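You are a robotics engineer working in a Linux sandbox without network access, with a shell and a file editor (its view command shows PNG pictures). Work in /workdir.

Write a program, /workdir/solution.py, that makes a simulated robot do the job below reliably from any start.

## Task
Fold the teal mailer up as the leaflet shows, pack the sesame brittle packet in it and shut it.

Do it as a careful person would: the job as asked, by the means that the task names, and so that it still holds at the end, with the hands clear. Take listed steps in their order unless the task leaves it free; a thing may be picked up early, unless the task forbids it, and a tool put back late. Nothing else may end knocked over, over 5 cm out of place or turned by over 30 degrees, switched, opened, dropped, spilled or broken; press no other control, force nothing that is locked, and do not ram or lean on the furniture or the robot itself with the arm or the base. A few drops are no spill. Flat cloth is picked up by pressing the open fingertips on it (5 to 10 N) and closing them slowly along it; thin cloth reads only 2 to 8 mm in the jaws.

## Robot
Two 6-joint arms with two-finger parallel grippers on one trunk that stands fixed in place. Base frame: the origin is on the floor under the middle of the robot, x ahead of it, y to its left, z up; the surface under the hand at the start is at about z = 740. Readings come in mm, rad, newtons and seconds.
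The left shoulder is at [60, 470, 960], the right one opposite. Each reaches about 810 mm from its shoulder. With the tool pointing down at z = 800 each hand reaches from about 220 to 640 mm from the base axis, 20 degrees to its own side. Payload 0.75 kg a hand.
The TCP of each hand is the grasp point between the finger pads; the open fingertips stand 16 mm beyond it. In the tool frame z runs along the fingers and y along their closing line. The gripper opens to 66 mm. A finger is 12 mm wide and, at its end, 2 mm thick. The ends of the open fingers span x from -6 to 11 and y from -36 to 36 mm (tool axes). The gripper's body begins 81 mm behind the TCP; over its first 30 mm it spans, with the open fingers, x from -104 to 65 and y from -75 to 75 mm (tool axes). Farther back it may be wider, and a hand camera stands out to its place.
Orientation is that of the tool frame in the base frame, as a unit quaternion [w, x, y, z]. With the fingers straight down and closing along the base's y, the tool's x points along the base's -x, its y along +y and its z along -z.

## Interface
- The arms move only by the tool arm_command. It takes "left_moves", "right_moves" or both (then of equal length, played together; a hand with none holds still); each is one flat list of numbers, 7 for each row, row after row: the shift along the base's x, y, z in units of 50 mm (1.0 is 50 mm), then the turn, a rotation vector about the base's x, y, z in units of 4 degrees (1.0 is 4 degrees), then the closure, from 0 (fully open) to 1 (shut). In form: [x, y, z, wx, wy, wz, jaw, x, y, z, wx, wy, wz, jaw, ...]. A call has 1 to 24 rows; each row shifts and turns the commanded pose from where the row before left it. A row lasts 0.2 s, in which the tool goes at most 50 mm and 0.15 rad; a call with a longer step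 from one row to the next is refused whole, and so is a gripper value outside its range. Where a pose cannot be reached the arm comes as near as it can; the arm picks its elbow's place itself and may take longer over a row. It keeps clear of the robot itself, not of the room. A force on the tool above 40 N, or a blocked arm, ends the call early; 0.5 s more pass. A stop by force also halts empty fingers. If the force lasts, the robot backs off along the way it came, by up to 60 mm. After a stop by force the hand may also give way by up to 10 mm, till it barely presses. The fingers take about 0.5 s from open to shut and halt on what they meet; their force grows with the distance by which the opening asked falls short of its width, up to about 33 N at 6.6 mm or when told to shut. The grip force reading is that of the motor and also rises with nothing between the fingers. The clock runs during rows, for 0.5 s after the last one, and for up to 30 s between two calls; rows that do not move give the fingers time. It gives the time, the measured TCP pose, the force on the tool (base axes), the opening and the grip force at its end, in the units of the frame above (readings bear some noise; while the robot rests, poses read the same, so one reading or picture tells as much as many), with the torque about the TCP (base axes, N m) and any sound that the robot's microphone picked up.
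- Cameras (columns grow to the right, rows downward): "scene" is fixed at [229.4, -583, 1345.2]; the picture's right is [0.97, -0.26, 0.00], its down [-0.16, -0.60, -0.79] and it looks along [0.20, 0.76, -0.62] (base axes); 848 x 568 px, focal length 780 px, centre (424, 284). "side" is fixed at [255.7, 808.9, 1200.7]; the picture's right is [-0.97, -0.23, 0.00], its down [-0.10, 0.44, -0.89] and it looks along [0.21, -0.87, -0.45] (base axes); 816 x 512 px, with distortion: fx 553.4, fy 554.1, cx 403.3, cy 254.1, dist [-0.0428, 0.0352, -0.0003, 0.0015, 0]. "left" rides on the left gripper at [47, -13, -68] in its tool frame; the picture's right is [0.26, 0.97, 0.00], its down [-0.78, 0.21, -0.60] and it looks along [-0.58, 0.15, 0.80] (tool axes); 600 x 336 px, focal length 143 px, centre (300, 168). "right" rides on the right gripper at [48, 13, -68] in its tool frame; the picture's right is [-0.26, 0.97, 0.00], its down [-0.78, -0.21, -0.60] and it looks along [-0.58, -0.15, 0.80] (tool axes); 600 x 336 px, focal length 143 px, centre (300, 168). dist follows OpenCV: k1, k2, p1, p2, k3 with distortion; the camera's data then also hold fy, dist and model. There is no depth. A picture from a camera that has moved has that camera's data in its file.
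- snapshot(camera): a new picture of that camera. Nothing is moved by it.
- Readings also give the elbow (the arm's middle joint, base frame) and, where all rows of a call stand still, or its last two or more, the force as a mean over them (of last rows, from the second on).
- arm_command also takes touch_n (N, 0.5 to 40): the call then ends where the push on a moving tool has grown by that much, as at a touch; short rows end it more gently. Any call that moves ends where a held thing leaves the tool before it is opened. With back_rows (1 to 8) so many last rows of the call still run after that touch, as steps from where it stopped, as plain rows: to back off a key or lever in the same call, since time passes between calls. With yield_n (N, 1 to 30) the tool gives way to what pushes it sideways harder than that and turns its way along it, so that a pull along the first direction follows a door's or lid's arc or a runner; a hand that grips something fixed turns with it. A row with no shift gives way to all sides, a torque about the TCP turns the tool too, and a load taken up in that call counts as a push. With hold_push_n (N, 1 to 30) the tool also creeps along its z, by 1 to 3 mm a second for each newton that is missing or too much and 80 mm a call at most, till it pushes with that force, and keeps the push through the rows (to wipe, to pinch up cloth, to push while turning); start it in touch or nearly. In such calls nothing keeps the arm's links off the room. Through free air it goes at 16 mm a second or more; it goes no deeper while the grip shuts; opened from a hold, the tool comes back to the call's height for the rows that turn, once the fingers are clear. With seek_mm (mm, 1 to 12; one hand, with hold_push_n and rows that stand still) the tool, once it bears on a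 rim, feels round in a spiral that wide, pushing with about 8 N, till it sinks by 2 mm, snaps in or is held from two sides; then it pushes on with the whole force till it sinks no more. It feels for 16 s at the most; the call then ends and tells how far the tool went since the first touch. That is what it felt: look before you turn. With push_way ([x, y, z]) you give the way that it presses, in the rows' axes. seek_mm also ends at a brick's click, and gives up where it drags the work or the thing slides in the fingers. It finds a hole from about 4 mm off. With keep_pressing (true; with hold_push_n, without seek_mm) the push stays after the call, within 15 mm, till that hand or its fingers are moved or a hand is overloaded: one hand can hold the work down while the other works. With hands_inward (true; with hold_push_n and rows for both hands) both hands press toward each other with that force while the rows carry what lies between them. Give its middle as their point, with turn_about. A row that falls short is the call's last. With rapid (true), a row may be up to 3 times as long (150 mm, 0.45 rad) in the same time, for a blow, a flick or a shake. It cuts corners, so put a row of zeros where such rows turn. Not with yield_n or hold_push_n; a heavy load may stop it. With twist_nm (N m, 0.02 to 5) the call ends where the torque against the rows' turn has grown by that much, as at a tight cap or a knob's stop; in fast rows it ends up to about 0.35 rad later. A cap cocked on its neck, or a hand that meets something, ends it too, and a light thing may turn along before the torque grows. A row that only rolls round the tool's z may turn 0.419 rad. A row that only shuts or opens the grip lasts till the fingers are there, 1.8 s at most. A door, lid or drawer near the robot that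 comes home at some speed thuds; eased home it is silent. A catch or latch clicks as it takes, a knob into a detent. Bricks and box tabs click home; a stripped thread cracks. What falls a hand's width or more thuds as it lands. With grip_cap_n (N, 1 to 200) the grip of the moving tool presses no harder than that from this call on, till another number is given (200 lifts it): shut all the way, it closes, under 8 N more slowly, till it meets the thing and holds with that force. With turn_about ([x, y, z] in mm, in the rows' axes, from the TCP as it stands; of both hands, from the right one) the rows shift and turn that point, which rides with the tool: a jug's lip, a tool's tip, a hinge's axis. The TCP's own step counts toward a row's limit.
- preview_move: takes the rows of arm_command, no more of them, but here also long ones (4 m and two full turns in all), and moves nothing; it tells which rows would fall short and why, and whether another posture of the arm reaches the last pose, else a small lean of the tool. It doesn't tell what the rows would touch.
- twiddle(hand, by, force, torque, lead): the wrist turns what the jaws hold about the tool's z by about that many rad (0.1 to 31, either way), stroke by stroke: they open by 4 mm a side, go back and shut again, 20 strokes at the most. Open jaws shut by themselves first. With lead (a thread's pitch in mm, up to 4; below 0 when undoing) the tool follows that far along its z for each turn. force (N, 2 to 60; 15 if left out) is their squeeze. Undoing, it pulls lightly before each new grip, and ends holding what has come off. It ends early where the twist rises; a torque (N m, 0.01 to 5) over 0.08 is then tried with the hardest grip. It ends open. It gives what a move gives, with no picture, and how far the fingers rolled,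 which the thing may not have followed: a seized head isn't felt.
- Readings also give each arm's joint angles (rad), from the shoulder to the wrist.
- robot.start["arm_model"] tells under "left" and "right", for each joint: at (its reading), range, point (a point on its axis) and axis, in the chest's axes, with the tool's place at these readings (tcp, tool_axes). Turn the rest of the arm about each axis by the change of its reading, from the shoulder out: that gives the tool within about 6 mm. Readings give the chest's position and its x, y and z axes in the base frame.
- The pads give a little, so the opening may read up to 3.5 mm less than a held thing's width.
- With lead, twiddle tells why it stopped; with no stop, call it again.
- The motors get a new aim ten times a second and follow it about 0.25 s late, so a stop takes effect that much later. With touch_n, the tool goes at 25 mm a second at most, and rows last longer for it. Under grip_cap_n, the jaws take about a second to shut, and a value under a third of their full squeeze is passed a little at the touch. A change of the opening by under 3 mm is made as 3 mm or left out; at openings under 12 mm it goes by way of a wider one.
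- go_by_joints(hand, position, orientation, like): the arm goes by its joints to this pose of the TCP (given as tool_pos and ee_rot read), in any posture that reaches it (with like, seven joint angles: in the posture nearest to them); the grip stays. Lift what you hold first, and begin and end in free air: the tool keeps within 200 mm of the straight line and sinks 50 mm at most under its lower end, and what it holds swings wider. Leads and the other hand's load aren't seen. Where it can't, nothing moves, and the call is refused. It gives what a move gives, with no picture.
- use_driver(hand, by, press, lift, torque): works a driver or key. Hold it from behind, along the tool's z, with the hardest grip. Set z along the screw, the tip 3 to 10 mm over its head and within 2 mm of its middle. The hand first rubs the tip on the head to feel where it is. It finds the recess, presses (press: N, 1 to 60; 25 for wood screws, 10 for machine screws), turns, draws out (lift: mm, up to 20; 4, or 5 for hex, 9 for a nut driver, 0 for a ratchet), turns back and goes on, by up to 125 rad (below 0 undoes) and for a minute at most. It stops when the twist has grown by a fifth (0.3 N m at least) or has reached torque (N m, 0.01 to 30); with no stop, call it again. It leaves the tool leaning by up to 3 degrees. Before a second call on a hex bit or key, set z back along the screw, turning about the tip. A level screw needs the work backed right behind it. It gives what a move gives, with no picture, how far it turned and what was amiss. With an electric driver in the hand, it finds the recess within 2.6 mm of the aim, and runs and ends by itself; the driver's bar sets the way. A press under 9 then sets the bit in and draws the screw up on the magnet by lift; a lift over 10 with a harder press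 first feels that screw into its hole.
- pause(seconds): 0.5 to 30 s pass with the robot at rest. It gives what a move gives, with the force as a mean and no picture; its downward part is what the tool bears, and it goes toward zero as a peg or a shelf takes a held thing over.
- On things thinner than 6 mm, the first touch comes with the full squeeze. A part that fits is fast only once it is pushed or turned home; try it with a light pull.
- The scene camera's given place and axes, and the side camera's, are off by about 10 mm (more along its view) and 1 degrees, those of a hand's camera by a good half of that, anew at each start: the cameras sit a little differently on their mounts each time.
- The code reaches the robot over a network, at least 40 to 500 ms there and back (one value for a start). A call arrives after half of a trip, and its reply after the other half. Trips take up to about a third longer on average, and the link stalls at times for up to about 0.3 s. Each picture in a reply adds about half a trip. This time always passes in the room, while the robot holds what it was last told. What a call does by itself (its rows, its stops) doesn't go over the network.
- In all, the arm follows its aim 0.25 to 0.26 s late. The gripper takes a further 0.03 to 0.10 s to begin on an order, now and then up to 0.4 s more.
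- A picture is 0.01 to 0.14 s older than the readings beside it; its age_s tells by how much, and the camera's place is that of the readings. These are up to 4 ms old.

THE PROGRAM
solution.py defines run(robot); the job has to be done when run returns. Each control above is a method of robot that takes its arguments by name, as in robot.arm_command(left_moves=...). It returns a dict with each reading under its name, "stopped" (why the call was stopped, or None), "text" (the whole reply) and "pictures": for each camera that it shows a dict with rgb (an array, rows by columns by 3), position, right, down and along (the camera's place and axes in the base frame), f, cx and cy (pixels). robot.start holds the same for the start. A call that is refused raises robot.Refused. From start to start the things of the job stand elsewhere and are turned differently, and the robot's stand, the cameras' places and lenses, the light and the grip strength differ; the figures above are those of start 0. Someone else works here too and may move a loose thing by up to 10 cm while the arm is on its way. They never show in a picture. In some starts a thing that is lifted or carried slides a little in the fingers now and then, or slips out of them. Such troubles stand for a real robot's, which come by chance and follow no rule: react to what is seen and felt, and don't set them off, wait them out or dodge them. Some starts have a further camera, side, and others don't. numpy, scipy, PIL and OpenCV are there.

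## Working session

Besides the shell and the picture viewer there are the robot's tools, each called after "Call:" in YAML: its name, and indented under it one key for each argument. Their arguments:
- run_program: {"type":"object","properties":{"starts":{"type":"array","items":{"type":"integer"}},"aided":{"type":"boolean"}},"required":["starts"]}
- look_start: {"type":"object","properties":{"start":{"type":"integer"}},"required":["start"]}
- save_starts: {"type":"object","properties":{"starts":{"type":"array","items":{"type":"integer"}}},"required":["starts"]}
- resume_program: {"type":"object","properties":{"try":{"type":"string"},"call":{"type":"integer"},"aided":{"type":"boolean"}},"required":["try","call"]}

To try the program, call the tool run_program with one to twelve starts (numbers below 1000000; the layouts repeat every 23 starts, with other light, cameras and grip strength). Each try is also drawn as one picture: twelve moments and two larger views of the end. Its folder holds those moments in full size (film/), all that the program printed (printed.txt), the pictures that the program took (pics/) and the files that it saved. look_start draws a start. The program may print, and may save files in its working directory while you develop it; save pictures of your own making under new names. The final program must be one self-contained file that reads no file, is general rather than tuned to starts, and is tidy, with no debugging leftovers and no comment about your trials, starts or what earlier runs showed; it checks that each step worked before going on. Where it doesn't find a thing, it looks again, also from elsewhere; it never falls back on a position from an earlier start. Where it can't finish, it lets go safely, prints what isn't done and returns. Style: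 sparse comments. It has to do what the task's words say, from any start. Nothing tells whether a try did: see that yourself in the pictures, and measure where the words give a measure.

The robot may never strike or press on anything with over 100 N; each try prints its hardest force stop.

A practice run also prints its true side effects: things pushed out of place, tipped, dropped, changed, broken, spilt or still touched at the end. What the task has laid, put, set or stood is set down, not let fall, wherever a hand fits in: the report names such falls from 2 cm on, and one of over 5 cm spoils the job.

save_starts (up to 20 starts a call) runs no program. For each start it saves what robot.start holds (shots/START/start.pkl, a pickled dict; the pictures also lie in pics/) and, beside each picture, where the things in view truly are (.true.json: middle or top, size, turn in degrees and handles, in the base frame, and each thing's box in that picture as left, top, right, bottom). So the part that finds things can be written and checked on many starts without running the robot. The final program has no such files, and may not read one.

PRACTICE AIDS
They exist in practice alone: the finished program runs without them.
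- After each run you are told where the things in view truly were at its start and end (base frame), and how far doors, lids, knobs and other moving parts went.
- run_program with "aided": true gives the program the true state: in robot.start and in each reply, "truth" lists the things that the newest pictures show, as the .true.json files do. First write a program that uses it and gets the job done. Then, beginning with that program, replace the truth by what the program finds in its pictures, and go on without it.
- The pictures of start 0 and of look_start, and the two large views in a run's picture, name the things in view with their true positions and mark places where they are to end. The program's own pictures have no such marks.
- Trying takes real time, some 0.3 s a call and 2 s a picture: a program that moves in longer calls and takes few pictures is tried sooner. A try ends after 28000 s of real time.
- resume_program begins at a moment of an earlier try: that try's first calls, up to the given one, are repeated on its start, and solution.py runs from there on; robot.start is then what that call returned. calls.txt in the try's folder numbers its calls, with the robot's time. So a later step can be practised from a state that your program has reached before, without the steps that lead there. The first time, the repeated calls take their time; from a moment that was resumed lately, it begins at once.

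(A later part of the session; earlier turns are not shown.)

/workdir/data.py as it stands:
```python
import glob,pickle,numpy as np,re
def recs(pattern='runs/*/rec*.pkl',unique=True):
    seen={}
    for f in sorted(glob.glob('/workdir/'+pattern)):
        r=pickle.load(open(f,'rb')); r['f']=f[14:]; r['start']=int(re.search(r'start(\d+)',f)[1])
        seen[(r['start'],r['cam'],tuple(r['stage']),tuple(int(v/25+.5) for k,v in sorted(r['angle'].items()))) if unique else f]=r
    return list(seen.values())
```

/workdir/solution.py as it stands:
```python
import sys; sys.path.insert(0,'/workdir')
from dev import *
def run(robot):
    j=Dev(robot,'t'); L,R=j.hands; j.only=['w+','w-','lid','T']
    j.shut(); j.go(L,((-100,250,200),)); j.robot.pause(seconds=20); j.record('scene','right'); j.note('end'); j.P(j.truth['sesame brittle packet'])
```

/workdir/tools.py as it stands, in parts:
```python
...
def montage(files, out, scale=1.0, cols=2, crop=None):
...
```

```bash
cd /workdir && cat dry.py && cat tmp/fing.py && cat ortho.py && cat tools.py && cat tmp/true_poses.json | head -c 1800; ls shots/0 shots/0/pics; cat shots/0/pics/000_scene.true.json | head -c 3000
```

```text
import traceback,sys,os,pickle,json,runpy,numpy as np
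sys.path.insert(0,'/workdir')
from xlib import *
class Fake:
    class Refused(Exception): pass
    def __init__(s,n):
        s.start=pickle.load(open(f'/workdir/shots/{n}/start.pkl','rb')); T={}
        for c in ['scene','side','left','right']:
            for t in json.load(open(f'/workdir/shots/{n}/pics/000_{c}.true.json'))['things']: T[t['name']]=t
        s.start['truth']=list(T.values()); s.A={h:Arm(s.start,h) for h in H}
        s.p={h:np.array(s.start[h+'_tool_pos']) for h in H}; s.R={h:quat(s.start[h+'_ee_rot']) for h in H}
        s.qc={h:s.A[h].q0.copy() for h in H}; s.q={h:s.A[h].q0.copy() for h in H}; s.n=0; s.j={h:0 for h in H}
    def restore(s,x):
        for a in x.hands:
            h=a.name; s.p[h],s.R[h]=a.sent; s.qc[h]=a.q.copy(); s.q[h]=a.measured.copy(); s.j[h]=a.jaw
        s.start['truth']=list(x.truth.values()); s.n=x.calls
    def lag(s,h):
        P=s.A[h].fk(s.q[h],True)[3]; r=np.hypot(*(P[4]-P[1])[:2]); b=np.array([0,-.055*r,-5.5,2,0,1.5])/1000; d=np.array([2.8,9+.024*r,7.3,3.5,4.7,3.5])/1000
        return np.clip(s.q[h],s.qc[h]-b-d,s.qc[h]-b+d)
    def check(s):
        from hull import clash
        for k,v in clash(s.A,s.q,s.j).items():
            if v<s.worst.get(k,8): s.worst[k]=v
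        import scan,hull
        j=s.job; key=(tuple(j.pose),tuple(j.angle.items()))
        if getattr(s,'key',None)!=key: s.key=key; s.M=scan.mailer(j.pose,j.angle,[n for n in scan.GR if n not in('lid','tuck','wing-','wing+')])
        for h in s.moving:
            q=np.degrees(s.q[h]); m={'q5':(abs(q[4]),19),'j6':(175-abs(q[5]),14),'q1':(70-q[1],15)}
            if j.angle.get('back',0)>40:
                P=hull.cloud(s.A[h],s.q[h],s.j[h])[0]; P=P[np.linalg.norm(P-s.A[h].fk(s.q[h])[0],axis=1)>45]; m['lid']=(s.M.query(P,distance_upper_bound=20)[0].min(),10)
            for k,(v,lim) in m.items():
                if v<s.worst.get(h+' '+k,lim): s.worst[h+' '+k]=v
    def state(s):
        r=dict(s.start); s.n+=1; r['text']=''; r['stopped']=None
        for h in H:
            p,R=s.A[h].fk(s.q[h]); o=33*(1-s.j[h]); low=min((p+R@[x,y,16])[2] for x in (0,11) for y in (-o,o))
            p[2]+=max(0,740-low); q=Rot.from_matrix(R).as_quat()
            r[h+'_tool_pos']=list(p); r[h+'_ee_rot']=[q[3],*q[:3]]; r[h+'_joint angles']=list(np.insert(s.q[h],2,0)); r[h+'_opening']=2*o
        return r
    def arm_command(s,**k):
        s.worst={}; s.moving=[h for h in H if h+'_moves' in k]; n=len(k.get('left_moves') or k['right_moves'])//7; assert n<=24
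        for i in range(n):
            for h in H:
                if h+'_moves' not in k: continue
                w=np.reshape(k[h+'_moves'],(-1,7))[i]
                assert np.linalg.norm(w[:3])<=1 and np.linalg.norm(w[3:6])*D(4)<=.15 and 0<=w[6]<=1
                s.p[h]=s.p[h]+w[:3]*50; s.R[h]=rv(w[3:6]*D(4))@s.R[h]; s.j[h]=w[6]
                s.qc[h],e=s.A[h].ik(s.p[h],s.R[h],s.qc[h])
                if e>1 or abs(s.qc[h][4])<.12: s.worst[h+' ik/sing']=s.qc[h][4]
                s.q[h]=s.lag(h)
            s.check()
        if s.worst: s.say([f'{f.name}:{f.lineno}' for f in traceback.extract_stack() if 'steps' in f.filename or 'solution' in f.filename][:2],s.worst)
        return s.state()
    said={}
    def say(s,where,w):
        d=s.said.setdefault(' '.join(where),{})
        for k,v in w.items(): d[k]=min(d.get(k,99),round(float(v)))
    def snapshot(s,camera): s.n+=1; return {'pictures':s.start['pictures'],'truth':s.start['truth']}
    def go_by_joints(s,hand,position,orientation,like):
        s.p[hand]=np.array(position); s.R[hand]=quat(orientation); s.qc[hand]=s.q[hand]=np.array(like)[J6]; return s.state()
    def pause(s,seconds): return s.state()
    def preview_move(s,**k): return {"text":""}
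if __name__=='__main__':
    os.makedirs('/workdir/tmp/dry',exist_ok=True); os.chdir('/workdir/tmp/dry')
    f=Fake(int(sys.argv[1])); 
    try: runpy.run_path('/workdir/solution.py')['run'](f); print('dry ok',f.n)
    except Exception as e: print('FAIL',repr(e),[f'{x.name}:{x.lineno}' for x in traceback.extract_tb(e.__traceback__)][3:])
    for k,v in f.said.items(): print(k,str(v).replace("'",""))
import sys; sys.path.insert(0,'/workdir')
import pickle,numpy as np,cv2
from core import *
from scipy.optimize import least_squares
np.set_printoptions(precision=2,suppress=True,linewidth=200)
def samp(im,p): return cv2.remap(im,p[...,0].astype('f4'),p[...,1].astype('f4'),cv2.INTER_LINEAR,borderMode=cv2.BORDER_REPLICATE)
def model(m,o):
    # m: x apex, x heel, inner slope x, inner slope y, outer slope x, outer slope y, outer y0
    P=[];T=[]
    for s in (-1,1):
        segs=[((m[1]-m[2]*24,s*(o+m[3]*24),-8),(m[1]-m[2]*2,s*(o+m[3]*2),14),10),((m[1]+2,s*o,16),(m[0]-2,s*o,16),6),((m[0]+m[4]*3,s*(o+m[6]+m[5]*3),13),(m[0]+m[4]*20,s*(o+m[6]+m[5]*20),-4),10)]
        for a,b,n in segs: P.append(np.linspace(a,b,n)); T+=[s*unit(np.subtract(b,a))]*n
    return np.vstack(P),np.array(T)
D=[]
for n in range(23):
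    s=pickle.load(open(f'/workdir/shots/{n}/start.pkl','rb'))
    for h in HANDS:
        c=s['pictures'][h]; H=Hand(s,h); R=H.R.T@np.array([c['right'],c['down'],c['along']]).T; p=(c['position']-H.p)@H.R
        D.append(dict(n=n,h=h,c=c,R=Rotation.from_matrix(R).as_matrix(),p=p,o=H.opening/2,L=cv2.GaussianBlur(c['rgb'].max(2).astype('f4'),(0,0),.6)))
def px(d,P,x):
    c=(P-d['p']-x[:3])@(turn(x[3:])@d['R']); return c[...,:2]/c[...,2:]*d['c']['f']+[d['c']['cx']-.5,d['c']['cy']-.5]
m=np.array([11,0,.55,.08,.19,.5,1.5])
for d in D:
    P,T=model(m,d['o']); u=px(d,P,np.zeros(6)); t=px(d,P+T,np.zeros(6))-u; N=t[:,::-1]*[1,-1]/np.linalg.norm(t,axis=1,keepdims=True); d['N']=N
    g=np.arange(-15,15.1,1.5); G=np.stack(np.meshgrid(g,g,g),-1).reshape(-1,3); U=px(d,P-G[:,None],np.zeros(6)); Lg=np.log(d['L']+10)
    sc=np.clip(samp(Lg,U+2*N)-samp(Lg,U-2*N),-.2,.4).mean(1); d['x']=np.r_[G[sc.argmax()],0,0,0]; d['sc']=sc.max()
print(np.array([d['sc'] for d in D]))
for it in range(4):
    for d in D:
        P,T=model(m,d['o']); u=px(d,P,d['x']); t=np.arange(-4,4.1,.25); V=samp(d['L'],u[:,None]+t[:,None]*d['N'][:,None]); g=V[:,4:]-V[:,:-4]; t=t[2:-2]
        w=np.maximum(g-.6*g.max(1,keepdims=True),0)+1e-9; d['e']=u+((w*t).sum(1)/w.sum(1))[:,None]*d['N']; d['w']=(g.max(1)>5)*1.
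    def res(z,m=None):
        m=z[:7]; o=[]
        for i,d in enumerate(D):
            x=z[7+6*i:13+6*i]; o+=[((px(d,model(m,d['o'])[0],x)-d['e'])*d['N']).sum(1)*d['w']/.4,x/[5,5,5,.009,.009,.009]]
        return np.concatenate(o+[(m-[11,0,.55,.08,.19,.5,1.5])/[1,2,.2,.1,.1,.2,1]])
    from scipy.sparse import lil_matrix
    S=lil_matrix((58*len(D)+7,7+6*len(D)),dtype=int); S[:,:7]=1
    for i in range(len(D)): S[58*i:58*i+58,7+6*i:13+6*i]=1
    r=least_squares(res,np.r_[m,np.concatenate([d['x'] for d in D])],jac_sparsity=S,loss='soft_l1',x_scale='jac',max_nfev=25); m=r.x[:7]
    for i,d in enumerate(D): d['x']=r.x[7+6*i:13+6*i]
    print(m,np.median(np.abs(r.fun))*.4)
X=np.array([d['x'] for d in D]); X[:,3:]*=57.3
for k in (0,1): print(X[k::2].mean(0),X[k::2].std(0))
print(np.median(r.fun[:-7].reshape(-1,58)[0::2,:52],0)*.4)
import pickle,json,numpy as np,cv2,sys
def proj(c,P):
    d=P-np.array(c['position']); x=d@np.array(c['right']); y=d@np.array(c['down']); z=d@np.array(c['along']); x/=z; y/=z
    if c.get('dist') is not None and np.any(c.get('dist')):
        k1,k2,p1,p2,k3=c['dist'][:5]; r=x*x+y*y; g=1+k1*r+k2*r*r+k3*r**3; x,y=x*g+2*p1*x*y+p2*(r+2*x*x),y*g+p1*(r+2*y*y)+2*p2*x*y
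    return np.where(z>0,x*c['f']+c['cx'],-1),y*c.get('fy',c['f'])+c['cy']
def ortho(c,s=3):
    X,Y=np.meshgrid(np.arange(820,100,-s),np.arange(560,-400,-s),indexing='ij')
    u,v=proj(c,np.stack([X,Y,X*0+740.],-1)); return cv2.remap(c['rgb'],u.astype('f4'),v.astype('f4'),cv2.INTER_LINEAR)
if __name__=='__main__':
    T=[]
    for n in range(23):
        s=pickle.load(open(f'shots/{n}/start.pkl','rb')); im=np.ascontiguousarray(ortho(s['pictures']['scene']))
        for x in (200,400,600): cv2.line(im,(0,(820-x)//3),(320,(820-x)//3),(255,0,0),1)
        cv2.line(im,(560//3,0),(560//3,240),(255,0,0),1); cv2.putText(im,str(n),(3,18),0,.7,(255,255,0),2); T.append(im)
    T+= [T[0]*0]*2
    cv2.imwrite('tmp/m.png',np.vstack([np.hstack(T[i:i+5]) for i in range(0,25,5)])[...,::-1])
import cv2, numpy as np, json, glob, os, sys
def montage(files, out, scale=1.0, cols=2, crop=None):
    ims=[]
    for f in files:
        im=cv2.imread(f) if isinstance(f,str) else f
        if crop: im=im[crop[1]:crop[3],crop[0]:crop[2]]
        im=cv2.resize(im,None,fx=scale,fy=scale,interpolation=cv2.INTER_CUBIC if scale>1 else cv2.INTER_AREA)
        if isinstance(f,str): cv2.putText(im,os.path.basename(f)[:-4],(3,14),0,0.5,(0,255,255),1)
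        ims.append(im)
    h=max(i.shape[0] for i in ims); w=max(i.shape[1] for i in ims)
    rows=(len(ims)+cols-1)//cols
    M=np.zeros((rows*h,cols*w,3),np.uint8)
    for k,i in enumerate(ims): M[k//cols*h:k//cols*h+i.shape[0],k%cols*w:k%cols*w+i.shape[1]]=i
    cv2.imwrite(out,M)
if __name__=='__main__':
    import argparse
    p=argparse.ArgumentParser(); p.add_argument('files',nargs='+'); p.add_argument('-s',type=float,default=1); p.add_argument('-c',type=int,default=2); p.add_argument('-x',default=None); p.add_argument('-o',default='/workdir/tmp/m.png')
    a=p.parse_args(); montage(a.files,a.o,a.s,a.c,[int(v) for v in a.x.split(',')] if a.x else None)
[[397.0604543395103, 117.07704313258056, -0.0763776748652619], [298.0258834384129, 218.77766112542832, -1.3787846778786483], [409.62751913749105, 188.61578698669723, 0.10216038967657765], [388.11510307164747, 162.25168640101057, -1.160408247828019], [374.2308929668538, 102.0446889232532, -2.175787753730708], [326.60950554282175, 259.2265397302965, -2.2784372987375443], [318.8711397991527, 191.2668552574541, -1.4432938903696828], [389.90794444465274, 191.49005456359967, -0.48414259529558956], [405.91969517158077, 177.94657599956284, -0.24717664167301473], [422.2250360678789, 188.70364446036606, -1.6293898263994837], [290.3203216656258, 133.94271479179918, -1.224421366715652], [287.96769955321327, 120.86136781032049, -1.1709673909984188], [451.6500693499025, 175.6777238906511, 2.621650467503606], [360.52599521006107, 9.461120318025262, -2.0575313147251846], [375.22067160160304, 82.43961614255002, -0.5543282155378746], [474.85575080682366, 141.7537366132629, 0.07522810217419165], [352.53051869934075, 103.1462126026184, -2.0847064928594756], [438.47598426369797, 31.50487115661217, 1.068430419039401], [377.80344416530573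, 64.10948177426346, -1.3571190954647177], [420.14812167544534, -13.025792176431679, 0.0692537060432128], [484.96839186160224, 98.22869784136525, 0.8325121114010829], [315.0799824525508, 189.5068245860291, -1.4555410982485109], [309.0824182205871, 196.52315408806967, -1.1487196840310676]]shots/0:
pics
start.pkl

shots/0/pics:
000_left.json
000_left.png
000_left.true.json
000_right.json
000_right.png
000_right.true.json
000_scene.json
000_scene.png
000_scene.true.json
000_side.json
000_side.png
000_side.true.json
{"time_s": 0.0, "things": [{"name": "teal mailer", "centre": [397.0, 117.0, 741.0], "size": [171.0, 108.0, 3.0], "yaw": -4.0, "tilt": 0, "foot_top_z": [740.0, 743.0], "box": [331, 270, 488, 346]}, {"name": "sesame brittle packet", "centre": [501.0, -177.0, 753.0], "size": [105.0, 48.0, 26.0], "yaw": 75.0, "tilt": 0, "foot_top_z": [740.0, 766.0], "box": [557, 423, 630, 530]}, {"name": "teal mailer inside", "top": [397.0, 121.0, 743.0], "size": [127.0, 81.0], "yaw": -4.0}, {"name": "teal mailer back wall", "centre": [403.0, 198.0, 741.0], "moves": "turns", "axis": [1.0, -0.07, 0.0], "pivot": [401.0, 171.0, 741.0], "now": -0.0, "shut_open": [90.0, 0.0], "box": [330, 247, 465, 285]}, {"name": "teal mailer left back ear", "centre": [297.0, 204.0, 741.0], "handles": [[279.0, 202.0, 741.0]], "moves": "turns", "axis": [0.07, 1.0, 0.0], "pivot": [321.0, 204.0, 741.0], "now": 0.0, "shut_open": [90.0, 0.0], "box": [292, 261, 334, 289]}, {"name": "teal mailer left lid wing", "centre": [316.0, 284.0, 741.0], "handles": [[300.0, 297.0, 741.0]], "moves": "turns", "axis": [0.07, 1.0, 0.0], "pivot": [335.0, 280.0, 741.0], "now": 0.0, "shut_open": [90.0, 0.0], "box": [298, 219, 336, 260]}, {"name": "teal mailer lid", "centre": [409.0, 276.0, 741.0], "moves": "turns", "axis": [1.0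, -0.07, 0.0], "pivot": [405.0, 224.0, 741.0], "now": -0.0, "shut_open": [90.0, 0.0], "box": [328, 205, 450, 260]}, {"name": "teal mailer left outer wall", "centre": [285.0, 126.0, 741.0], "moves": "turns", "axis": [0.07, 1.0, 0.0], "pivot": [311.0, 124.0, 741.0], "now": -0.0, "shut_open": [90.0, 0.0], "box": [287, 285, 340, 352]}, {"name": "teal mailer left wall top", "centre": [255.0, 128.0, 741.0], "moves": "turns", "axis": [0.07, 1.0, 0.0], "pivot": [259.0, 128.0, 741.0], "now": -0.0, "shut_open": [90.0, 0.0], "box": [283, 292, 292, 350]}, {"name": "teal mailer tuck flap", "centre": [415.0, 351.0, 741.0], "handles": [[416.0, 366.0, 741.0]], "moves": "turns", "axis": [1.0, -0.07, 0.0], "pivot": [413.0, 328.0, 741.0], "now": -0.0, "shut_open": [90.0, 0.0], "box": [331, 190, 431, 215]}, {"name": "teal mailer right lid wing", "centre": [502.0, 270.0, 741.0], "handles": [[520.0, 280.0, 741.0]], "moves": "turns", "axis": [-0.07, -1.0, 0.0], "pivot": [483.0, 269.0, 741.0], "now": 0.0, "shut_open": [90.0, 0.0], "box": [436, 208, 474, 247]}, {"name": "teal mailer left inner wall", "centre": [226.0, 130.0, 741.0], "handles": [[208.0, 131.0, 741.0]], "moves": "turns", "axis": [0.07, 1.0, 0.0], "pivot": [252.0, 128.0, 741.0], "now": -0.0, "shut_open": [90.0, 0.0], "box": [237, 292, 286, 354]}, {"name": "teal mailer right back ear", "centre": [509.0, 188.0, 741.0], "handles": [[527.0, 183.0, 741.0]], "moves": "turns", "axis": [-0.07, -1.0, 0.0], "pivot": [485.0, 192.0, 741.0], "now": 0.0, "shut_open": [90.0, 0.0], "box": [456, 246, 501, 270]}, {"name": "teal mailer left front ear", "centre": [285.0, 46.0, 741.0], "handles": [[267.0, 51.0, 741.0]], "moves": "turns", "axis": [0.07, 1.0, 0.0], "pivot"
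```

View /workdir/start0/pics/000_scene.png

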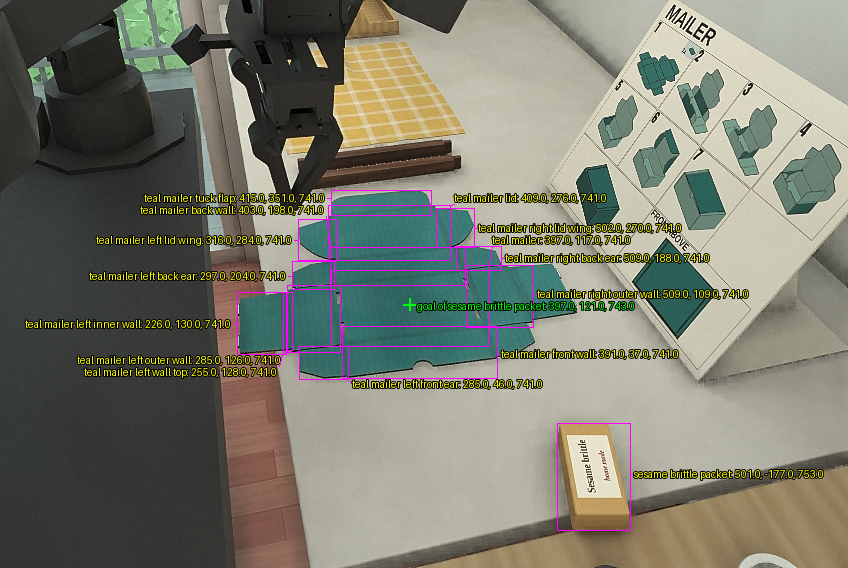

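```bash
cd /workdir && python3 ortho.py && cat xlib.py | head -40 && cat hull.py && cat scan.py | head -30
```

```text
import numpy as np, cv2, pickle
from scipy.spatial.transform import Rotation as Rot
from kin import *
np.set_printoptions(precision=1,suppress=True,linewidth=200)
def unit(v): v=np.asarray(v,float); return v/np.linalg.norm(v)
def quat(q): return Rot.from_quat([q[1],q[2],q[3],q[0]]).as_matrix()
def rv(v): return Rot.from_rotvec(v).as_matrix()
def lg(R): return Rot.from_matrix(R).as_rotvec()
def frame(z,y):
    z=unit(z); y=np.asarray(y,float); y=unit(y-z*(y@z)); return np.stack([np.cross(y,z),y,z],1)
H=('left','right'); D=np.radians
TIP=np.array([5.5,0,16.])
DB=np.array([2.4,19,6,3,3,3])/1000
KP=np.array([220,235,260,75,100,30.])
class Hand:
    def __init__(s,start,h):
        s.h=h; s.a=Arm(start,h); s.tip=TIP.copy()
        s.read(start); s.cp=np.array(start[h+'_tool_pos']); s.cR=quat(start[h+'_ee_rot'])
        s.q=s.qm.copy(); s.s=np.zeros(6); s.b=np.zeros(6); s.db=DB.copy(); s.j=float(start[h+'_opening']<33); s.push=np.zeros(3)
    def read(s,r):
        s.mp=np.array(r[s.h+'_tool_pos']); s.mR=quat(r[s.h+'_ee_rot'])
        s.qm,_=s.a.ik(s.mp,s.mR,np.array(r[s.h+'_joint angles'])[J6]); s.F=np.array(r[s.h+'_wrist_force'])
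    def at(s): return s.mp+s.mR@s.tip
    def goal(s):
        p,R=s.a.fk(s.q); return p+R@s.tip,R
    def path(s,way,step,turn):
        p,R=s.goal(); j=s.j; q=s.q; out=[]; f=s.push
        for w in way:
            w=list(w)+[None]*4
            p1=p if w[0] is None else np.asarray(w[0],float); R1=R if w[1] is None else w[1]; j1=j if w[2] is None else w[2]
            f1=f if w[3] is None else np.asarray(w[3],float)
            a=lg(R1@R.T); d=np.linalg.norm(p1-p)+20*np.linalg.norm(a)
            n=max(1,int(np.ceil(d/step)),int(np.ceil(np.linalg.norm(a)/turn)))
            for k in range(1,n+1):
                Rk=rv(a*k/n)@R; q,e=s.a.ik(p+(p1-p)*k/n-Rk@s.tip,Rk,q)
                if e>1: raise Exception(f'unreachable {s.h} {p1} {e} {q}')
                out.append((q,j1,f+(f1-f)*k/n))
            p,R,j,f=p1,R1,j1,f1
        return out
    def row(s,q,j,f=None):
import numpy as np
from scipy.spatial import cKDTree
def box(x,y,z,d=12):
    g=[np.linspace(a,b,max(2,int((b-a)/d)+2)) for a,b in (x,y,z)]; P=np.stack(np.meshgrid(*g),-1).reshape(-1,3)
    return P[np.any([(P[:,i]==g[i][0])|(P[:,i]==g[i][-1]) for i in range(3)],0)]
def fingers(j):
    o=33*(1-j); P=[]
    for d in np.linspace(0,97,17):
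        for x in np.linspace(.5-min(d*.55,32),10.5+min(d*.19,14),4):
            for y in (o+d*.08,o+min(2+d*.5,75-o,42)): P+=[(x,y,16-d),(x,-y,16-d)]
    return np.array(P)
BODY=np.vstack([box((-35,35),(-75,75),(-111,-81)),box((-104,-35),(-30,30),(-125,-81)),box((35,65),(-30,30),(-100,-58)),box((-35,35),(-35,35),(-190,-111))])
def cloud(A,q,j):
    p,R,J,P=A.fk(q,True); H=np.vstack([fingers(j),BODY])@R.T+p; H[:,2]+=max(0,740-H[:-len(BODY),2].min())
    return H,np.vstack([np.linspace(P[2],P[4],16),np.linspace(P[4],p-R[:,2]*190,3)])
def clash(A,q,j):
    C={h:cloud(A[h],q[h],j[h]) for h in A}; o={}
    (a,la),(b,lb)=C.values(); ta,tb=cKDTree(a),cKDTree(b)
    o['hands']=min(ta.query(b)[0].min()-8,ta.query(lb)[0].min()-35,tb.query(la)[0].min()-35,cKDTree(la).query(lb)[0].min()-70)
    for h,(a,l) in C.items():
        o[h+' table']=a[-len(BODY):,2].min()-740
        d=lambda a:np.hypot(np.maximum(a[:,0]-177,0),np.maximum(a[:,2]-833,0)).min()
        o[h+' platform']=min(d(a)-15,d(l)-50)
    return o
import sys,pickle,itertools; sys.path.insert(0,'/workdir')
from steps import *
from hull import fingers,BODY,cKDTree
import vis
np.set_printoptions(precision=0,suppress=True,linewidth=200)
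S=pickle.load(open('/workdir/shots/19/start.pkl','rb')); A={h:Arm(S,h) for h in HANDS}
GR={}
for n,(_,_,_,p) in vis.PANELS.items():
    g=np.stack(np.meshgrid(np.arange(-203,203,5.),np.arange(-110,262,5.)),-1).reshape(-1,2); g=g[vis.inside(p,g)]
    GR[n]=np.vstack([np.c_[g,0*g[:,0]],vis.RIMS[n][0]])
FLAT=['base','outer-','outer+','top-','top+','inner-','inner+']; BACK=['back','lid','tuck','wing-','wing+','bear-','bear+']
def mailer(pose,ang,skip=()):
    ang={**{k[:-1]+s:v for k,v in ang.items() if k[-1]=='*' for s in '+-'},**ang}
    return cKDTree(np.vstack([GR[n]@R.T+t for n,(R,t) in vis.frames(pose,ang).items() if n not in skip]))
def config(h,pose,point,axes,jaw=1,tip=TIP):
    Z=about_z(pose[2]); R=Z@tool_axes(*axes); t=np.array([*pose[:2],740])+Z@point; q=A[h].posture(t-R@tip,R)
    if q is None: return None
    p,R,J,P=A[h].chain(q); H=np.vstack([fingers(jaw),BODY])@R.T+p
    L=np.vstack([np.linspace(P[2],P[4],16),np.linspace(P[4],p-R[:,2]*190,3)])
    d=lambda a:np.hypot(np.maximum(a[:,0]-177,0),np.maximum(a[:,2]-833,0)).min()
    l=(H-[*pose[:2],740])@Z; k=(np.abs(l[:,0])<np.interp(l[:,2],[0,53,55,77,101,137,153,206,207],[133,133,77,105,119,119,75,70,0]))
    return dict(q=q,vmax=l[k,1].max() if k.any() else -99,H=H,L=L,far=H[np.linalg.norm(H-t,axis=1)>30],room=min(d(H)-15,d(L)-50,H[-len(BODY):,2].min()-745),
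                joint=min(np.degrees(q[4]),(175-abs(np.degrees(q[5])))/2,np.degrees(A[h].range[2,1]-q[2])/2))
def gap(a,b):
    ta,tb=cKDTree(a['H']),cKDTree(b['H'])
    return min(ta.query(b['H'],distance_upper_bound=80)[0].min()-8,ta.query(b['L'])[0].min()-35,tb.query(a['L'])[0].min()-35,cKDTree(a['L']).query(b['L'])[0].min()-70)
def show(C,M):
    for k in ('joint','room','vmax'): print(k,np.array([c[k] if c else -99 for c in C]))
    print('mailer',np.array([m.query(c['far'])[0].min() if c else -99 for c,m in zip(C,M)]))
def holders(h,pose,C,M,points,lu,lv,cams=range(-180,180,30),top=6,lid=True):
```

View /workdir/tmp/m.png

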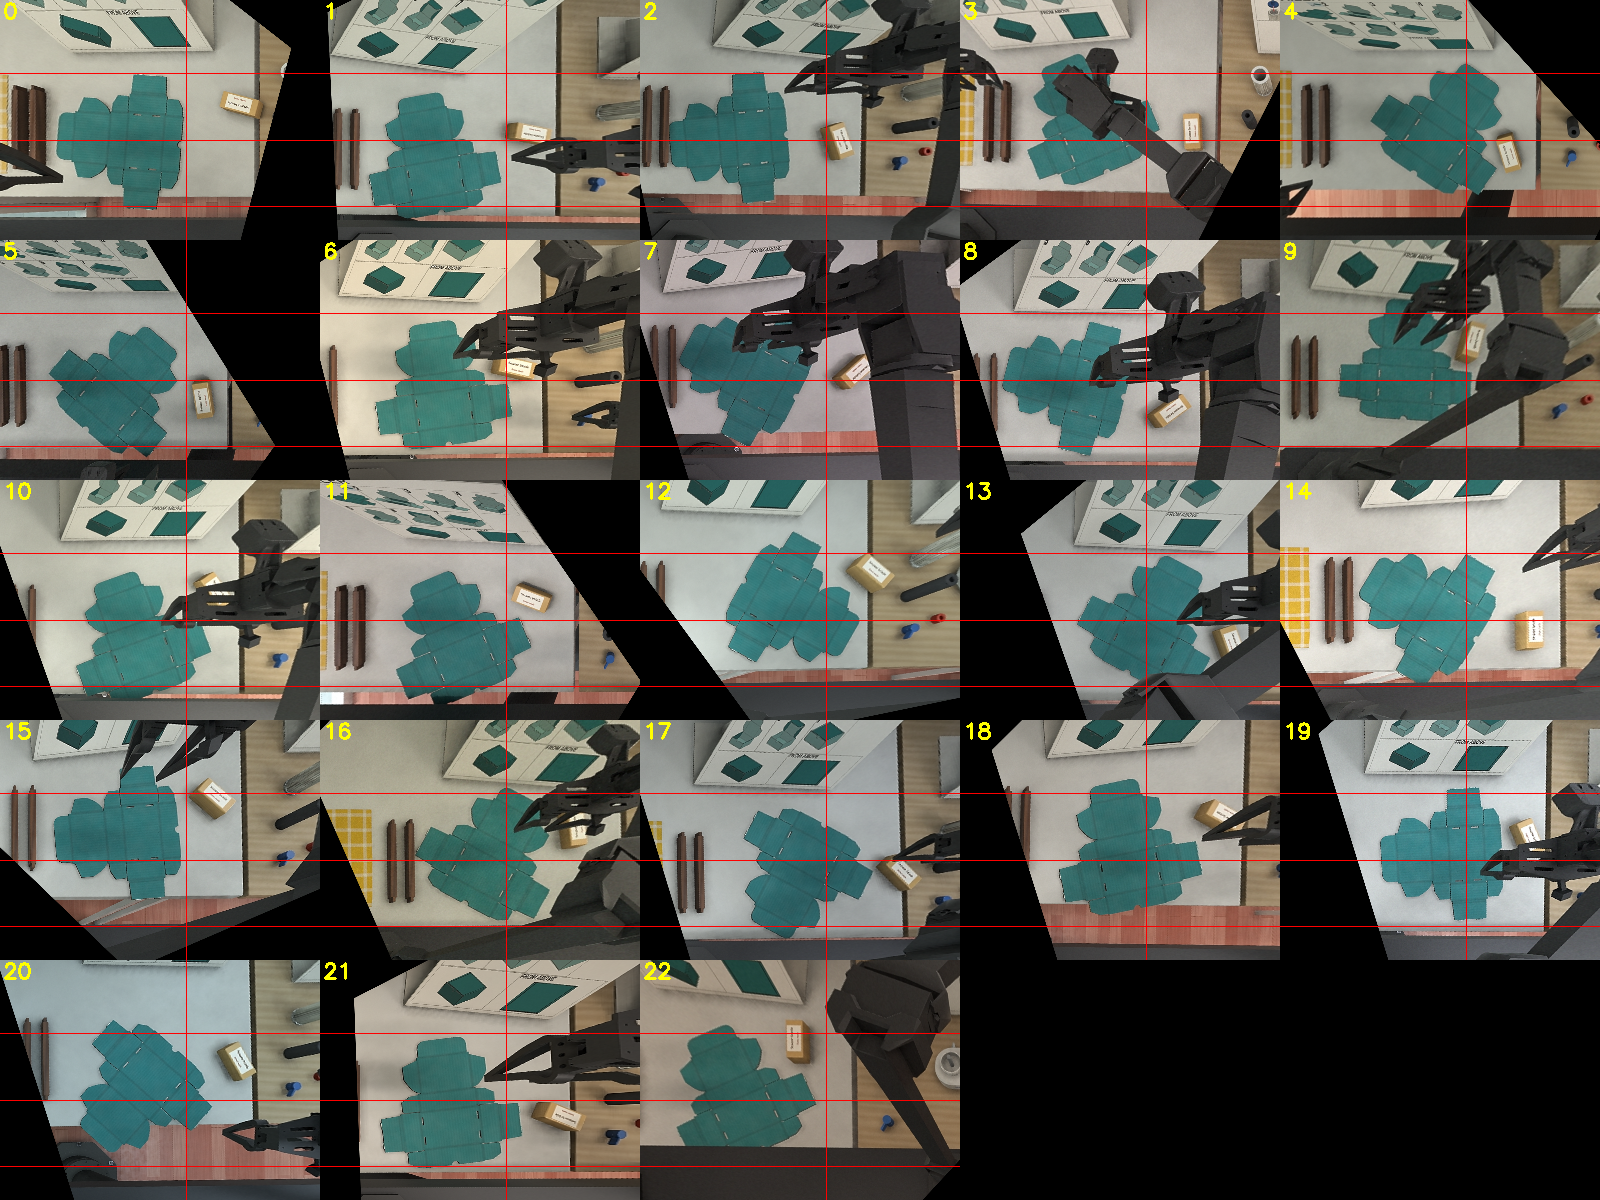

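```bash
cd /workdir && python3 -c "
from data import *
import cv2,tools
R=recs()
for i,r in enumerate(R): print(i,r['f'][:3]+r['f'][-7:-4],r['cam'],'/'.join(r['stage'][:2]),end=' | ')
H=[r for r in R if r['cam'] in('left','right')]
ims=[]
for i,r in enumerate(R):
    if r['cam'] in('left','right') and r['stage']:
        im=np.ascontiguousarray(r['pic']['rgb'][...,::-1]); cv2.putText(im,f'{i} '+r['cam'][0]+' '+r['stage'][0],(3,20),0,.7,(0,255,255),2); ims.append(im)
print(len(ims))
tools.montage(ims[:24],'tmp/m.png',.66,4)
"
```

```text
0 040002 scene  | 1 040003 left  | 2 040004 right  | 3 040032 left drag/enter | 4 040036 right drag/enter | 5 040045 scene  | 6 040051 right crease_front/hold | 7 040057 left crease_front/peel | 8 039091 left raise_front/hold | 9 039097 right raise_front/find_edge | 10 039113 right raise_back/hold_flap | 11 039119 left raise_back/enter | 12 039132 right overfold_back/enter | 13 039139 right overfold_back/hold_flap | 14 040073 scene  | 15 040076 left raise_front/hold | 16 040082 right raise_front/find_edge | 17 040092 scene  | 18 040095 right raise_back/hold_flap | 19 040100 left raise_back/enter | 20 040113 right overfold_back/enter | 21 040120 right overfold_back/hold_flap | 22 041137 scene  | 23 041133 right carry/enter | 24 043140 left clamp/enter | 25 043145 right fold_ear/enter | 26 043152 right fold_ear/enter | 27 041158 scene  | 28 041161 right clamp/enter | 29 041166 left fold_ear/enter | 30 041173 left fold_ear/enter | 31 043159 scene  | 32 043162 right clamp/enter | 33 043167 left fold_ear/enter | 34 043174 left fold_ear/enter | 35 042180 scene  | 36 042184 left raise_side/find_edge | 37 043180 scene  | 38 045189 left raise_side/find_edge | 39 044197 scene  | 40 044206 scene  | 41 044209 left clamp/enter | 42 044214 right raise_side/find_edge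 | 43 046183 left seat_ear/enter | 44 046203 scene  | 45 046189 left raise_side/find_edge | 46 046212 scene  | 47 049216 scene  | 48 049219 left clamp/enter | 49 049224 right raise_side/find_edge | 50 049238 scene  | 51 050274 scene  | 52 050255 right carry/enter | 53 050262 left clamp/enter | 54 050267 right hold_lid/enter | 55 050278 left fold_wing/enter | 56 050293 scene  | 57 051297 left hold_lid/enter | 58 051306 right fold_wing/enter | 59 051320 scene  | 60 051317 right clamp/enter | 61 051329 scene  | 62 052347 scene  | 63 053344 right  | 64 053349 right clamp/enter | 65 053356 left raise_lid/enter | 66 052365 scene  | 67 052368 left shut/enter | 68 053363 scene  | 69 054366 right shut/enter | 70 053384 scene  | 71 054384 scene  | 72 054385 right  | 45
```

View /workdir/tmp/m.png

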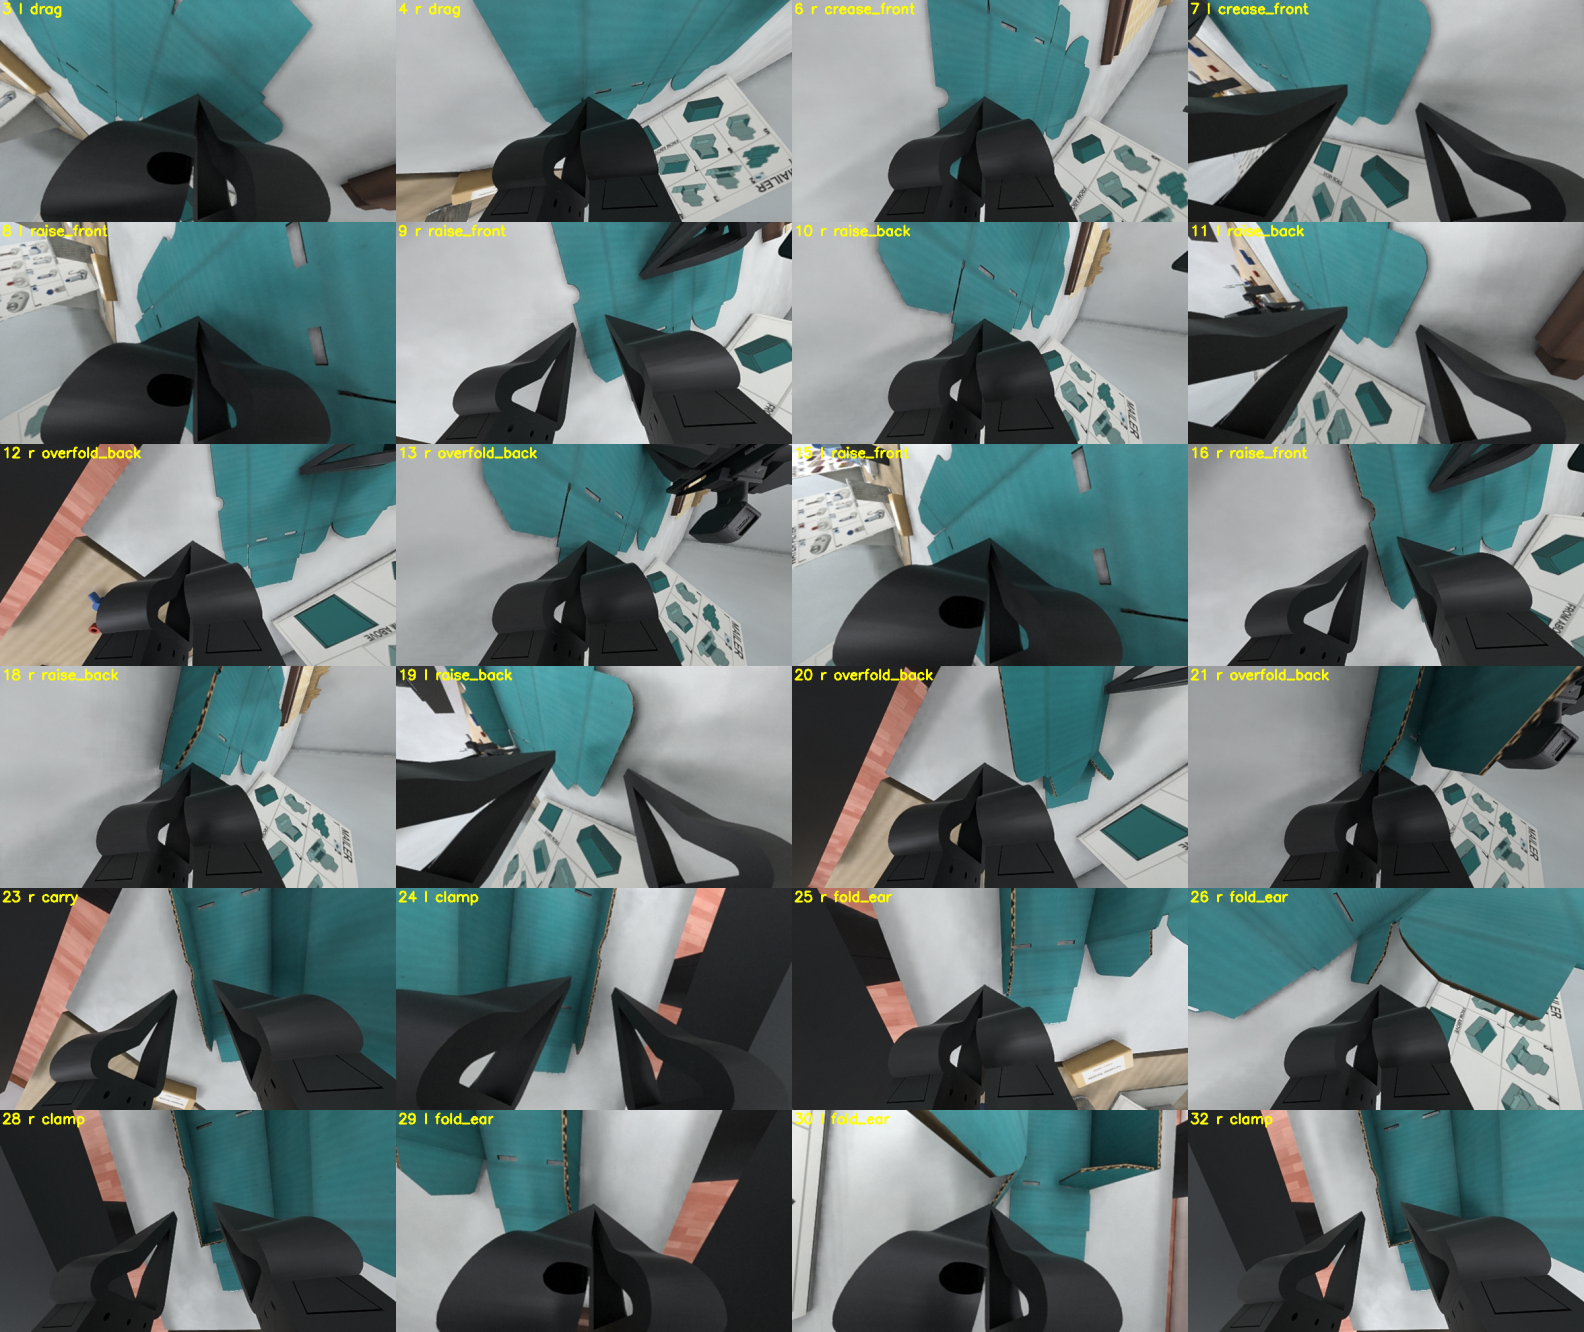

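```bash
cd /workdir && python3 -c "
import pickle,numpy as np
for n in range(0,23,2):
    s=pickle.load(open(f'shots/{n}/start.pkl','rb'))
    print(n,[(k[:2],c['rgb'].shape[:2],round(c['f']),round(c.get('fy',0)),round(c['cx']),round(c['cy']),c.get('model'),c.get('dist') and np.round(c['dist'],2).tolist()) for k,c in s['pictures'].items() if k!='right'])
print(s['pictures']['left'].keys())
print([n for n in range(23) if 'side' in pickle.load(open(f'shots/{n}/start.pkl','rb'))['pictures']])
print(np.array([pickle.load(open(f'shots/{n}/start.pkl','rb'))['pictures']['scene']['position'] for n in range(23)]).round().tolist())
"; ls runs/054_start19; cat runs/054_start19/calls.txt | tail -3
```

```text
calls.txt
film
film.png
log.txt
pics
printed.txt
rec366.pkl
rec384.pkl
rec385.pkl
solution.py
strain.txt
383 825.1 s pause
384 825.2 s snapshot
385 825.5 s snapshotTraceback (most recent call last):
  File "<string>", line 5, in <module>
    print(n,[(k[:2],c['rgb'].shape[:2],round(c['f']),round(c.get('fy',0)),round(c['cx']),round(c['cy']),c.get('model'),c.get('dist') and np.round(c['dist'],2).tolist()) for k,c in s['pictures'].items() if k!='right'])
                                                                                                                       ^^^^^^^^^^^^^^^^^^^^^^^^^^^^^^^^^^^^^^^^^^^^^^^^
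ValueError: The truth value of an array with more than one element is ambiguous. Use a.any() or a.all()
```

```bash
cd /workdir && python3 -c "
import pickle,numpy as np
for n in range(0,23,2):
    s=pickle.load(open(f'shots/{n}/start.pkl','rb'))
    print(n,[(k[:2],c['rgb'].shape[:2],round(c['f']),round(c.get('fy',0)),round(c['cx']),round(c['cy']),c.get('model'),np.round(c.get('dist',[]),2).tolist()) for k,c in s['pictures'].items() if k!='right'])
print(s['pictures']['left'].keys())
print([n for n in range(23) if 'side' in pickle.load(open(f'shots/{n}/start.pkl','rb'))['pictures']])
print(np.array([pickle.load(open(f'shots/{n}/start.pkl','rb'))['pictures']['scene']['position'] for n in range(23)]).round().astype(int).tolist())
"
```

```text
0 [('sc', (568, 848), 780, 0, 424, 284, None, []), ('le', (336, 600), 143, 0, 300, 168, None, []), ('si', (512, 816), 553, 554, 403, 254, 'radial', [-0.04, 0.04, -0.0, 0.0, 0.0])]
2 [('sc', (568, 848), 780, 0, 424, 284, None, []), ('le', (336, 600), 143, 0, 300, 168, None, []), ('si', (512, 816), 628, 629, 403, 254, 'radial', [-0.04, 0.04, -0.0, 0.0, 0.0])]
4 [('sc', (568, 848), 643, 0, 424, 284, None, []), ('le', (336, 600), 143, 0, 300, 168, None, []), ('si', (512, 816), 651, 652, 403, 254, 'radial', [-0.04, 0.04, -0.0, 0.0, 0.0])]
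6 [('sc', (568, 848), 780, 0, 424, 284, None, []), ('le', (336, 600), 143, 0, 300, 168, None, []), ('si', (512, 816), 651, 652, 403, 254, 'radial', [-0.04, 0.04, -0.0, 0.0, 0.0])]
8 [('sc', (568, 848), 778, 0, 424, 284, None, []), ('le', (336, 600), 143, 0, 300, 168, None, []), ('si', (512, 816), 651, 652, 403, 254, 'radial', [-0.04, 0.04, -0.0, 0.0, 0.0])]
10 [('sc', (568, 848), 650, 0, 424, 284, None, []), ('le', (336, 600), 143, 0, 300, 168, None, []), ('si', (512, 816), 651, 652, 403, 254, 'radial', [-0.04, 0.04, -0.0, 0.0, 0.0])]
12 [('sc', (568, 848), 780, 0, 424, 284, None, []), ('le', (336, 600), 143, 0, 300, 168, None, []), ('si', (512, 816), 651, 652, 403, 254, 'radial', [-0.04, 0.04, -0.0, 0.0, 0.0])]
14 [('sc', (568, 848), 780, 0, 424, 284, None, []), ('le', (336, 600), 143, 0, 300, 168, None, []), ('si', (512, 816), 651, 652, 403, 254, 'radial', [-0.04, 0.04, -0.0, 0.0, 0.0])]
16 [('sc', (568, 848), 780, 0, 424, 284, None, []), ('le', (336, 600), 143, 0, 300, 168, None, []), ('si', (512, 816), 651, 652, 403, 254, 'radial', [-0.04, 0.04, -0.0, 0.0, 0.0])]
18 [('sc', (568, 848), 676, 0, 424, 284, None, []), ('le', (336, 600), 143, 0, 300, 168, None, []), ('si', (512, 816), 651, 652, 403, 254, 'radial', [-0.04, 0.04, -0.0, 0.0, 0.0])]
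20 [('sc', (568, 848), 622, 0, 424, 284, None, []), ('le', (336, 600), 143, 0, 300, 168, None, []), ('si', (512, 816), 651, 652, 403, 254, 'radial', [-0.04, 0.04, -0.0, 0.0, 0.0])]
22 [('sc', (568, 848), 735, 0, 424, 284, None, []), ('le', (336, 600), 143, 0, 300, 168, None, []), ('si', (512, 816), 591, 591, 403, 254, 'radial', [-0.04, 0.04, -0.0, 0.0, 0.0])]
dict_keys(['position', 'right', 'down', 'along', 'f', 'cx', 'cy', 'age_s', 'rgb'])
[0, 1, 2, 3, 4, 5, 6, 7, 8, 9, 10, 11, 12, 13, 14, 15, 16, 17, 18, 19, 20, 21, 22]
[[229, -583, 1345], [356, 887, 1418], [228, 1059, 1608], [61, -512, 1858], [773, -272, 1537], [728, -254, 1482], [250, 797, 1488], [271, 760, 1465], [210, 718, 1475], [-381, 1176, 1850], [268, 712, 1475], [728, -362, 1442], [86, 789, 1340], [192, 517, 1457], [25, 1015, 1563], [57, 680, 1340], [46, 893, 1600], [143, 981, 1597], [240, 704, 1316], [270, 581, 1445], [344, 676, 1484], [338, 820, 1291], [-155, -670, 1575]]
```

Call:
save_starts:
  starts: [42,100,523,777,1234,5001]

```text
shots/42: start.pkl, pics/000_scene.true.json, pics/000_right.true.json, pics/000_left.true.json, pics/000_side.true.json
shots/100: start.pkl, pics/000_scene.true.json, pics/000_right.true.json, pics/000_left.true.json, pics/000_side.true.json
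shots/523: start.pkl, pics/000_scene.true.json, pics/000_right.true.json, pics/000_left.true.json, pics/000_side.true.json
shots/777: start.pkl, pics/000_scene.true.json, pics/000_right.true.json, pics/000_left.true.json, pics/000_side.true.json
shots/1234: start.pkl, pics/000_scene.true.json, pics/000_right.true.json, pics/000_left.true.json, pics/000_side.true.json
shots/5001: start.pkl, pics/000_scene.true.json, pics/000_right.true.json, pics/000_left.true.json, pics/000_side.true.json
```

```bash
cd /workdir && python3 -c "
import pickle,numpy as np,json
for n in (42,100,523,777,1234,5001):
    s=pickle.load(open(f'shots/{n}/start.pkl','rb')); T={}
    for c in s['pictures']:
        for t in json.load(open(f'shots/{n}/pics/000_{c}.true.json'))['things']: T[t['name']]=t
    print(n,n%23,list(s['pictures']),T['teal mailer']['centre'],T['teal mailer']['yaw'],T['sesame brittle packet']['centre'],np.round(s['pictures']['scene']['position']),s['left_tool_pos'],s['chest position'],s['pictures']['left']['f'])
print(np.round(json.load(open('tmp/true_poses.json')),1)[[42%23,100%23,523%23,777%23,1234%23,5001%23]])
print(list(T))
"
```

```text
42 19 ['scene', 'right', 'left', 'side'] [420.0, -13.0, 741.0] 4.0 [466.0, -183.0, 753.0] [ 248.  524. 1499.] [339.9, 97.9, 1021.6] [-0.1, -0.0, 959.9] 143.0
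100 8 ['scene', 'right', 'left', 'side'] [406.0, 178.0, 741.0] -14.0 [336.0, -45.0, 753.0] [ 262.  844. 1330.] [410.6, 410.0, 976.7] [0.1, 0.1, 960.0] 143.0
523 17 ['scene', 'right', 'left', 'side'] [438.0, 31.0, 741.0] 61.0 [379.0, -226.0, 753.0] [ 195.  565. 1544.] [336.5, 110.9, 1046.2] [-0.1, -0.0, 960.0] 143.0
777 18 ['scene', 'right', 'left', 'side'] [378.0, 64.0, 741.0] -78.0 [529.0, -168.0, 753.0] [ 251. -662. 1318.] [389.8, 150.6, 971.0] [0.0, 0.0, 960.1] 143.0
1234 15 ['scene', 'right', 'left', 'side'] [475.0, 142.0, 741.0] 4.0 [563.0, -50.0, 753.0] [ 231. -473. 1350.] [390.2, 301.6, 971.7] [-0.1, -0.1, 959.9] 143.0
5001 10 ['scene', 'right', 'left', 'side'] [290.0, 134.0, 741.0] -70.0 [488.0, -62.0, 753.0] [ 746. -273. 1518.] [364.4, 310.6, 1032.4] [0.0, 0.0, 960.1] 143.0
[[ 4.201e+02 -1.300e+01  1.000e-01]
 [ 4.059e+02  1.779e+02 -2.000e-01]
 [ 4.385e+02  3.150e+01  1.100e+00]
 [ 3.778e+02  6.410e+01 -1.400e+00]
 [ 4.749e+02  1.418e+02  1.000e-01]
 [ 2.903e+02  1.339e+02 -1.200e+00]]
['teal mailer', 'sesame brittle packet', 'teal mailer inside', 'teal mailer left lid wing', 'teal mailer left back ear', 'teal mailer right inner wall', 'teal mailer right front ear', 'teal mailer left wall top', 'teal mailer right wall top', 'teal mailer left outer wall', 'teal mailer left inner wall', 'teal mailer right outer wall', 'teal mailer lid', 'holder bar', 'teal mailer back wall', 'teal mailer tuck flap']
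```

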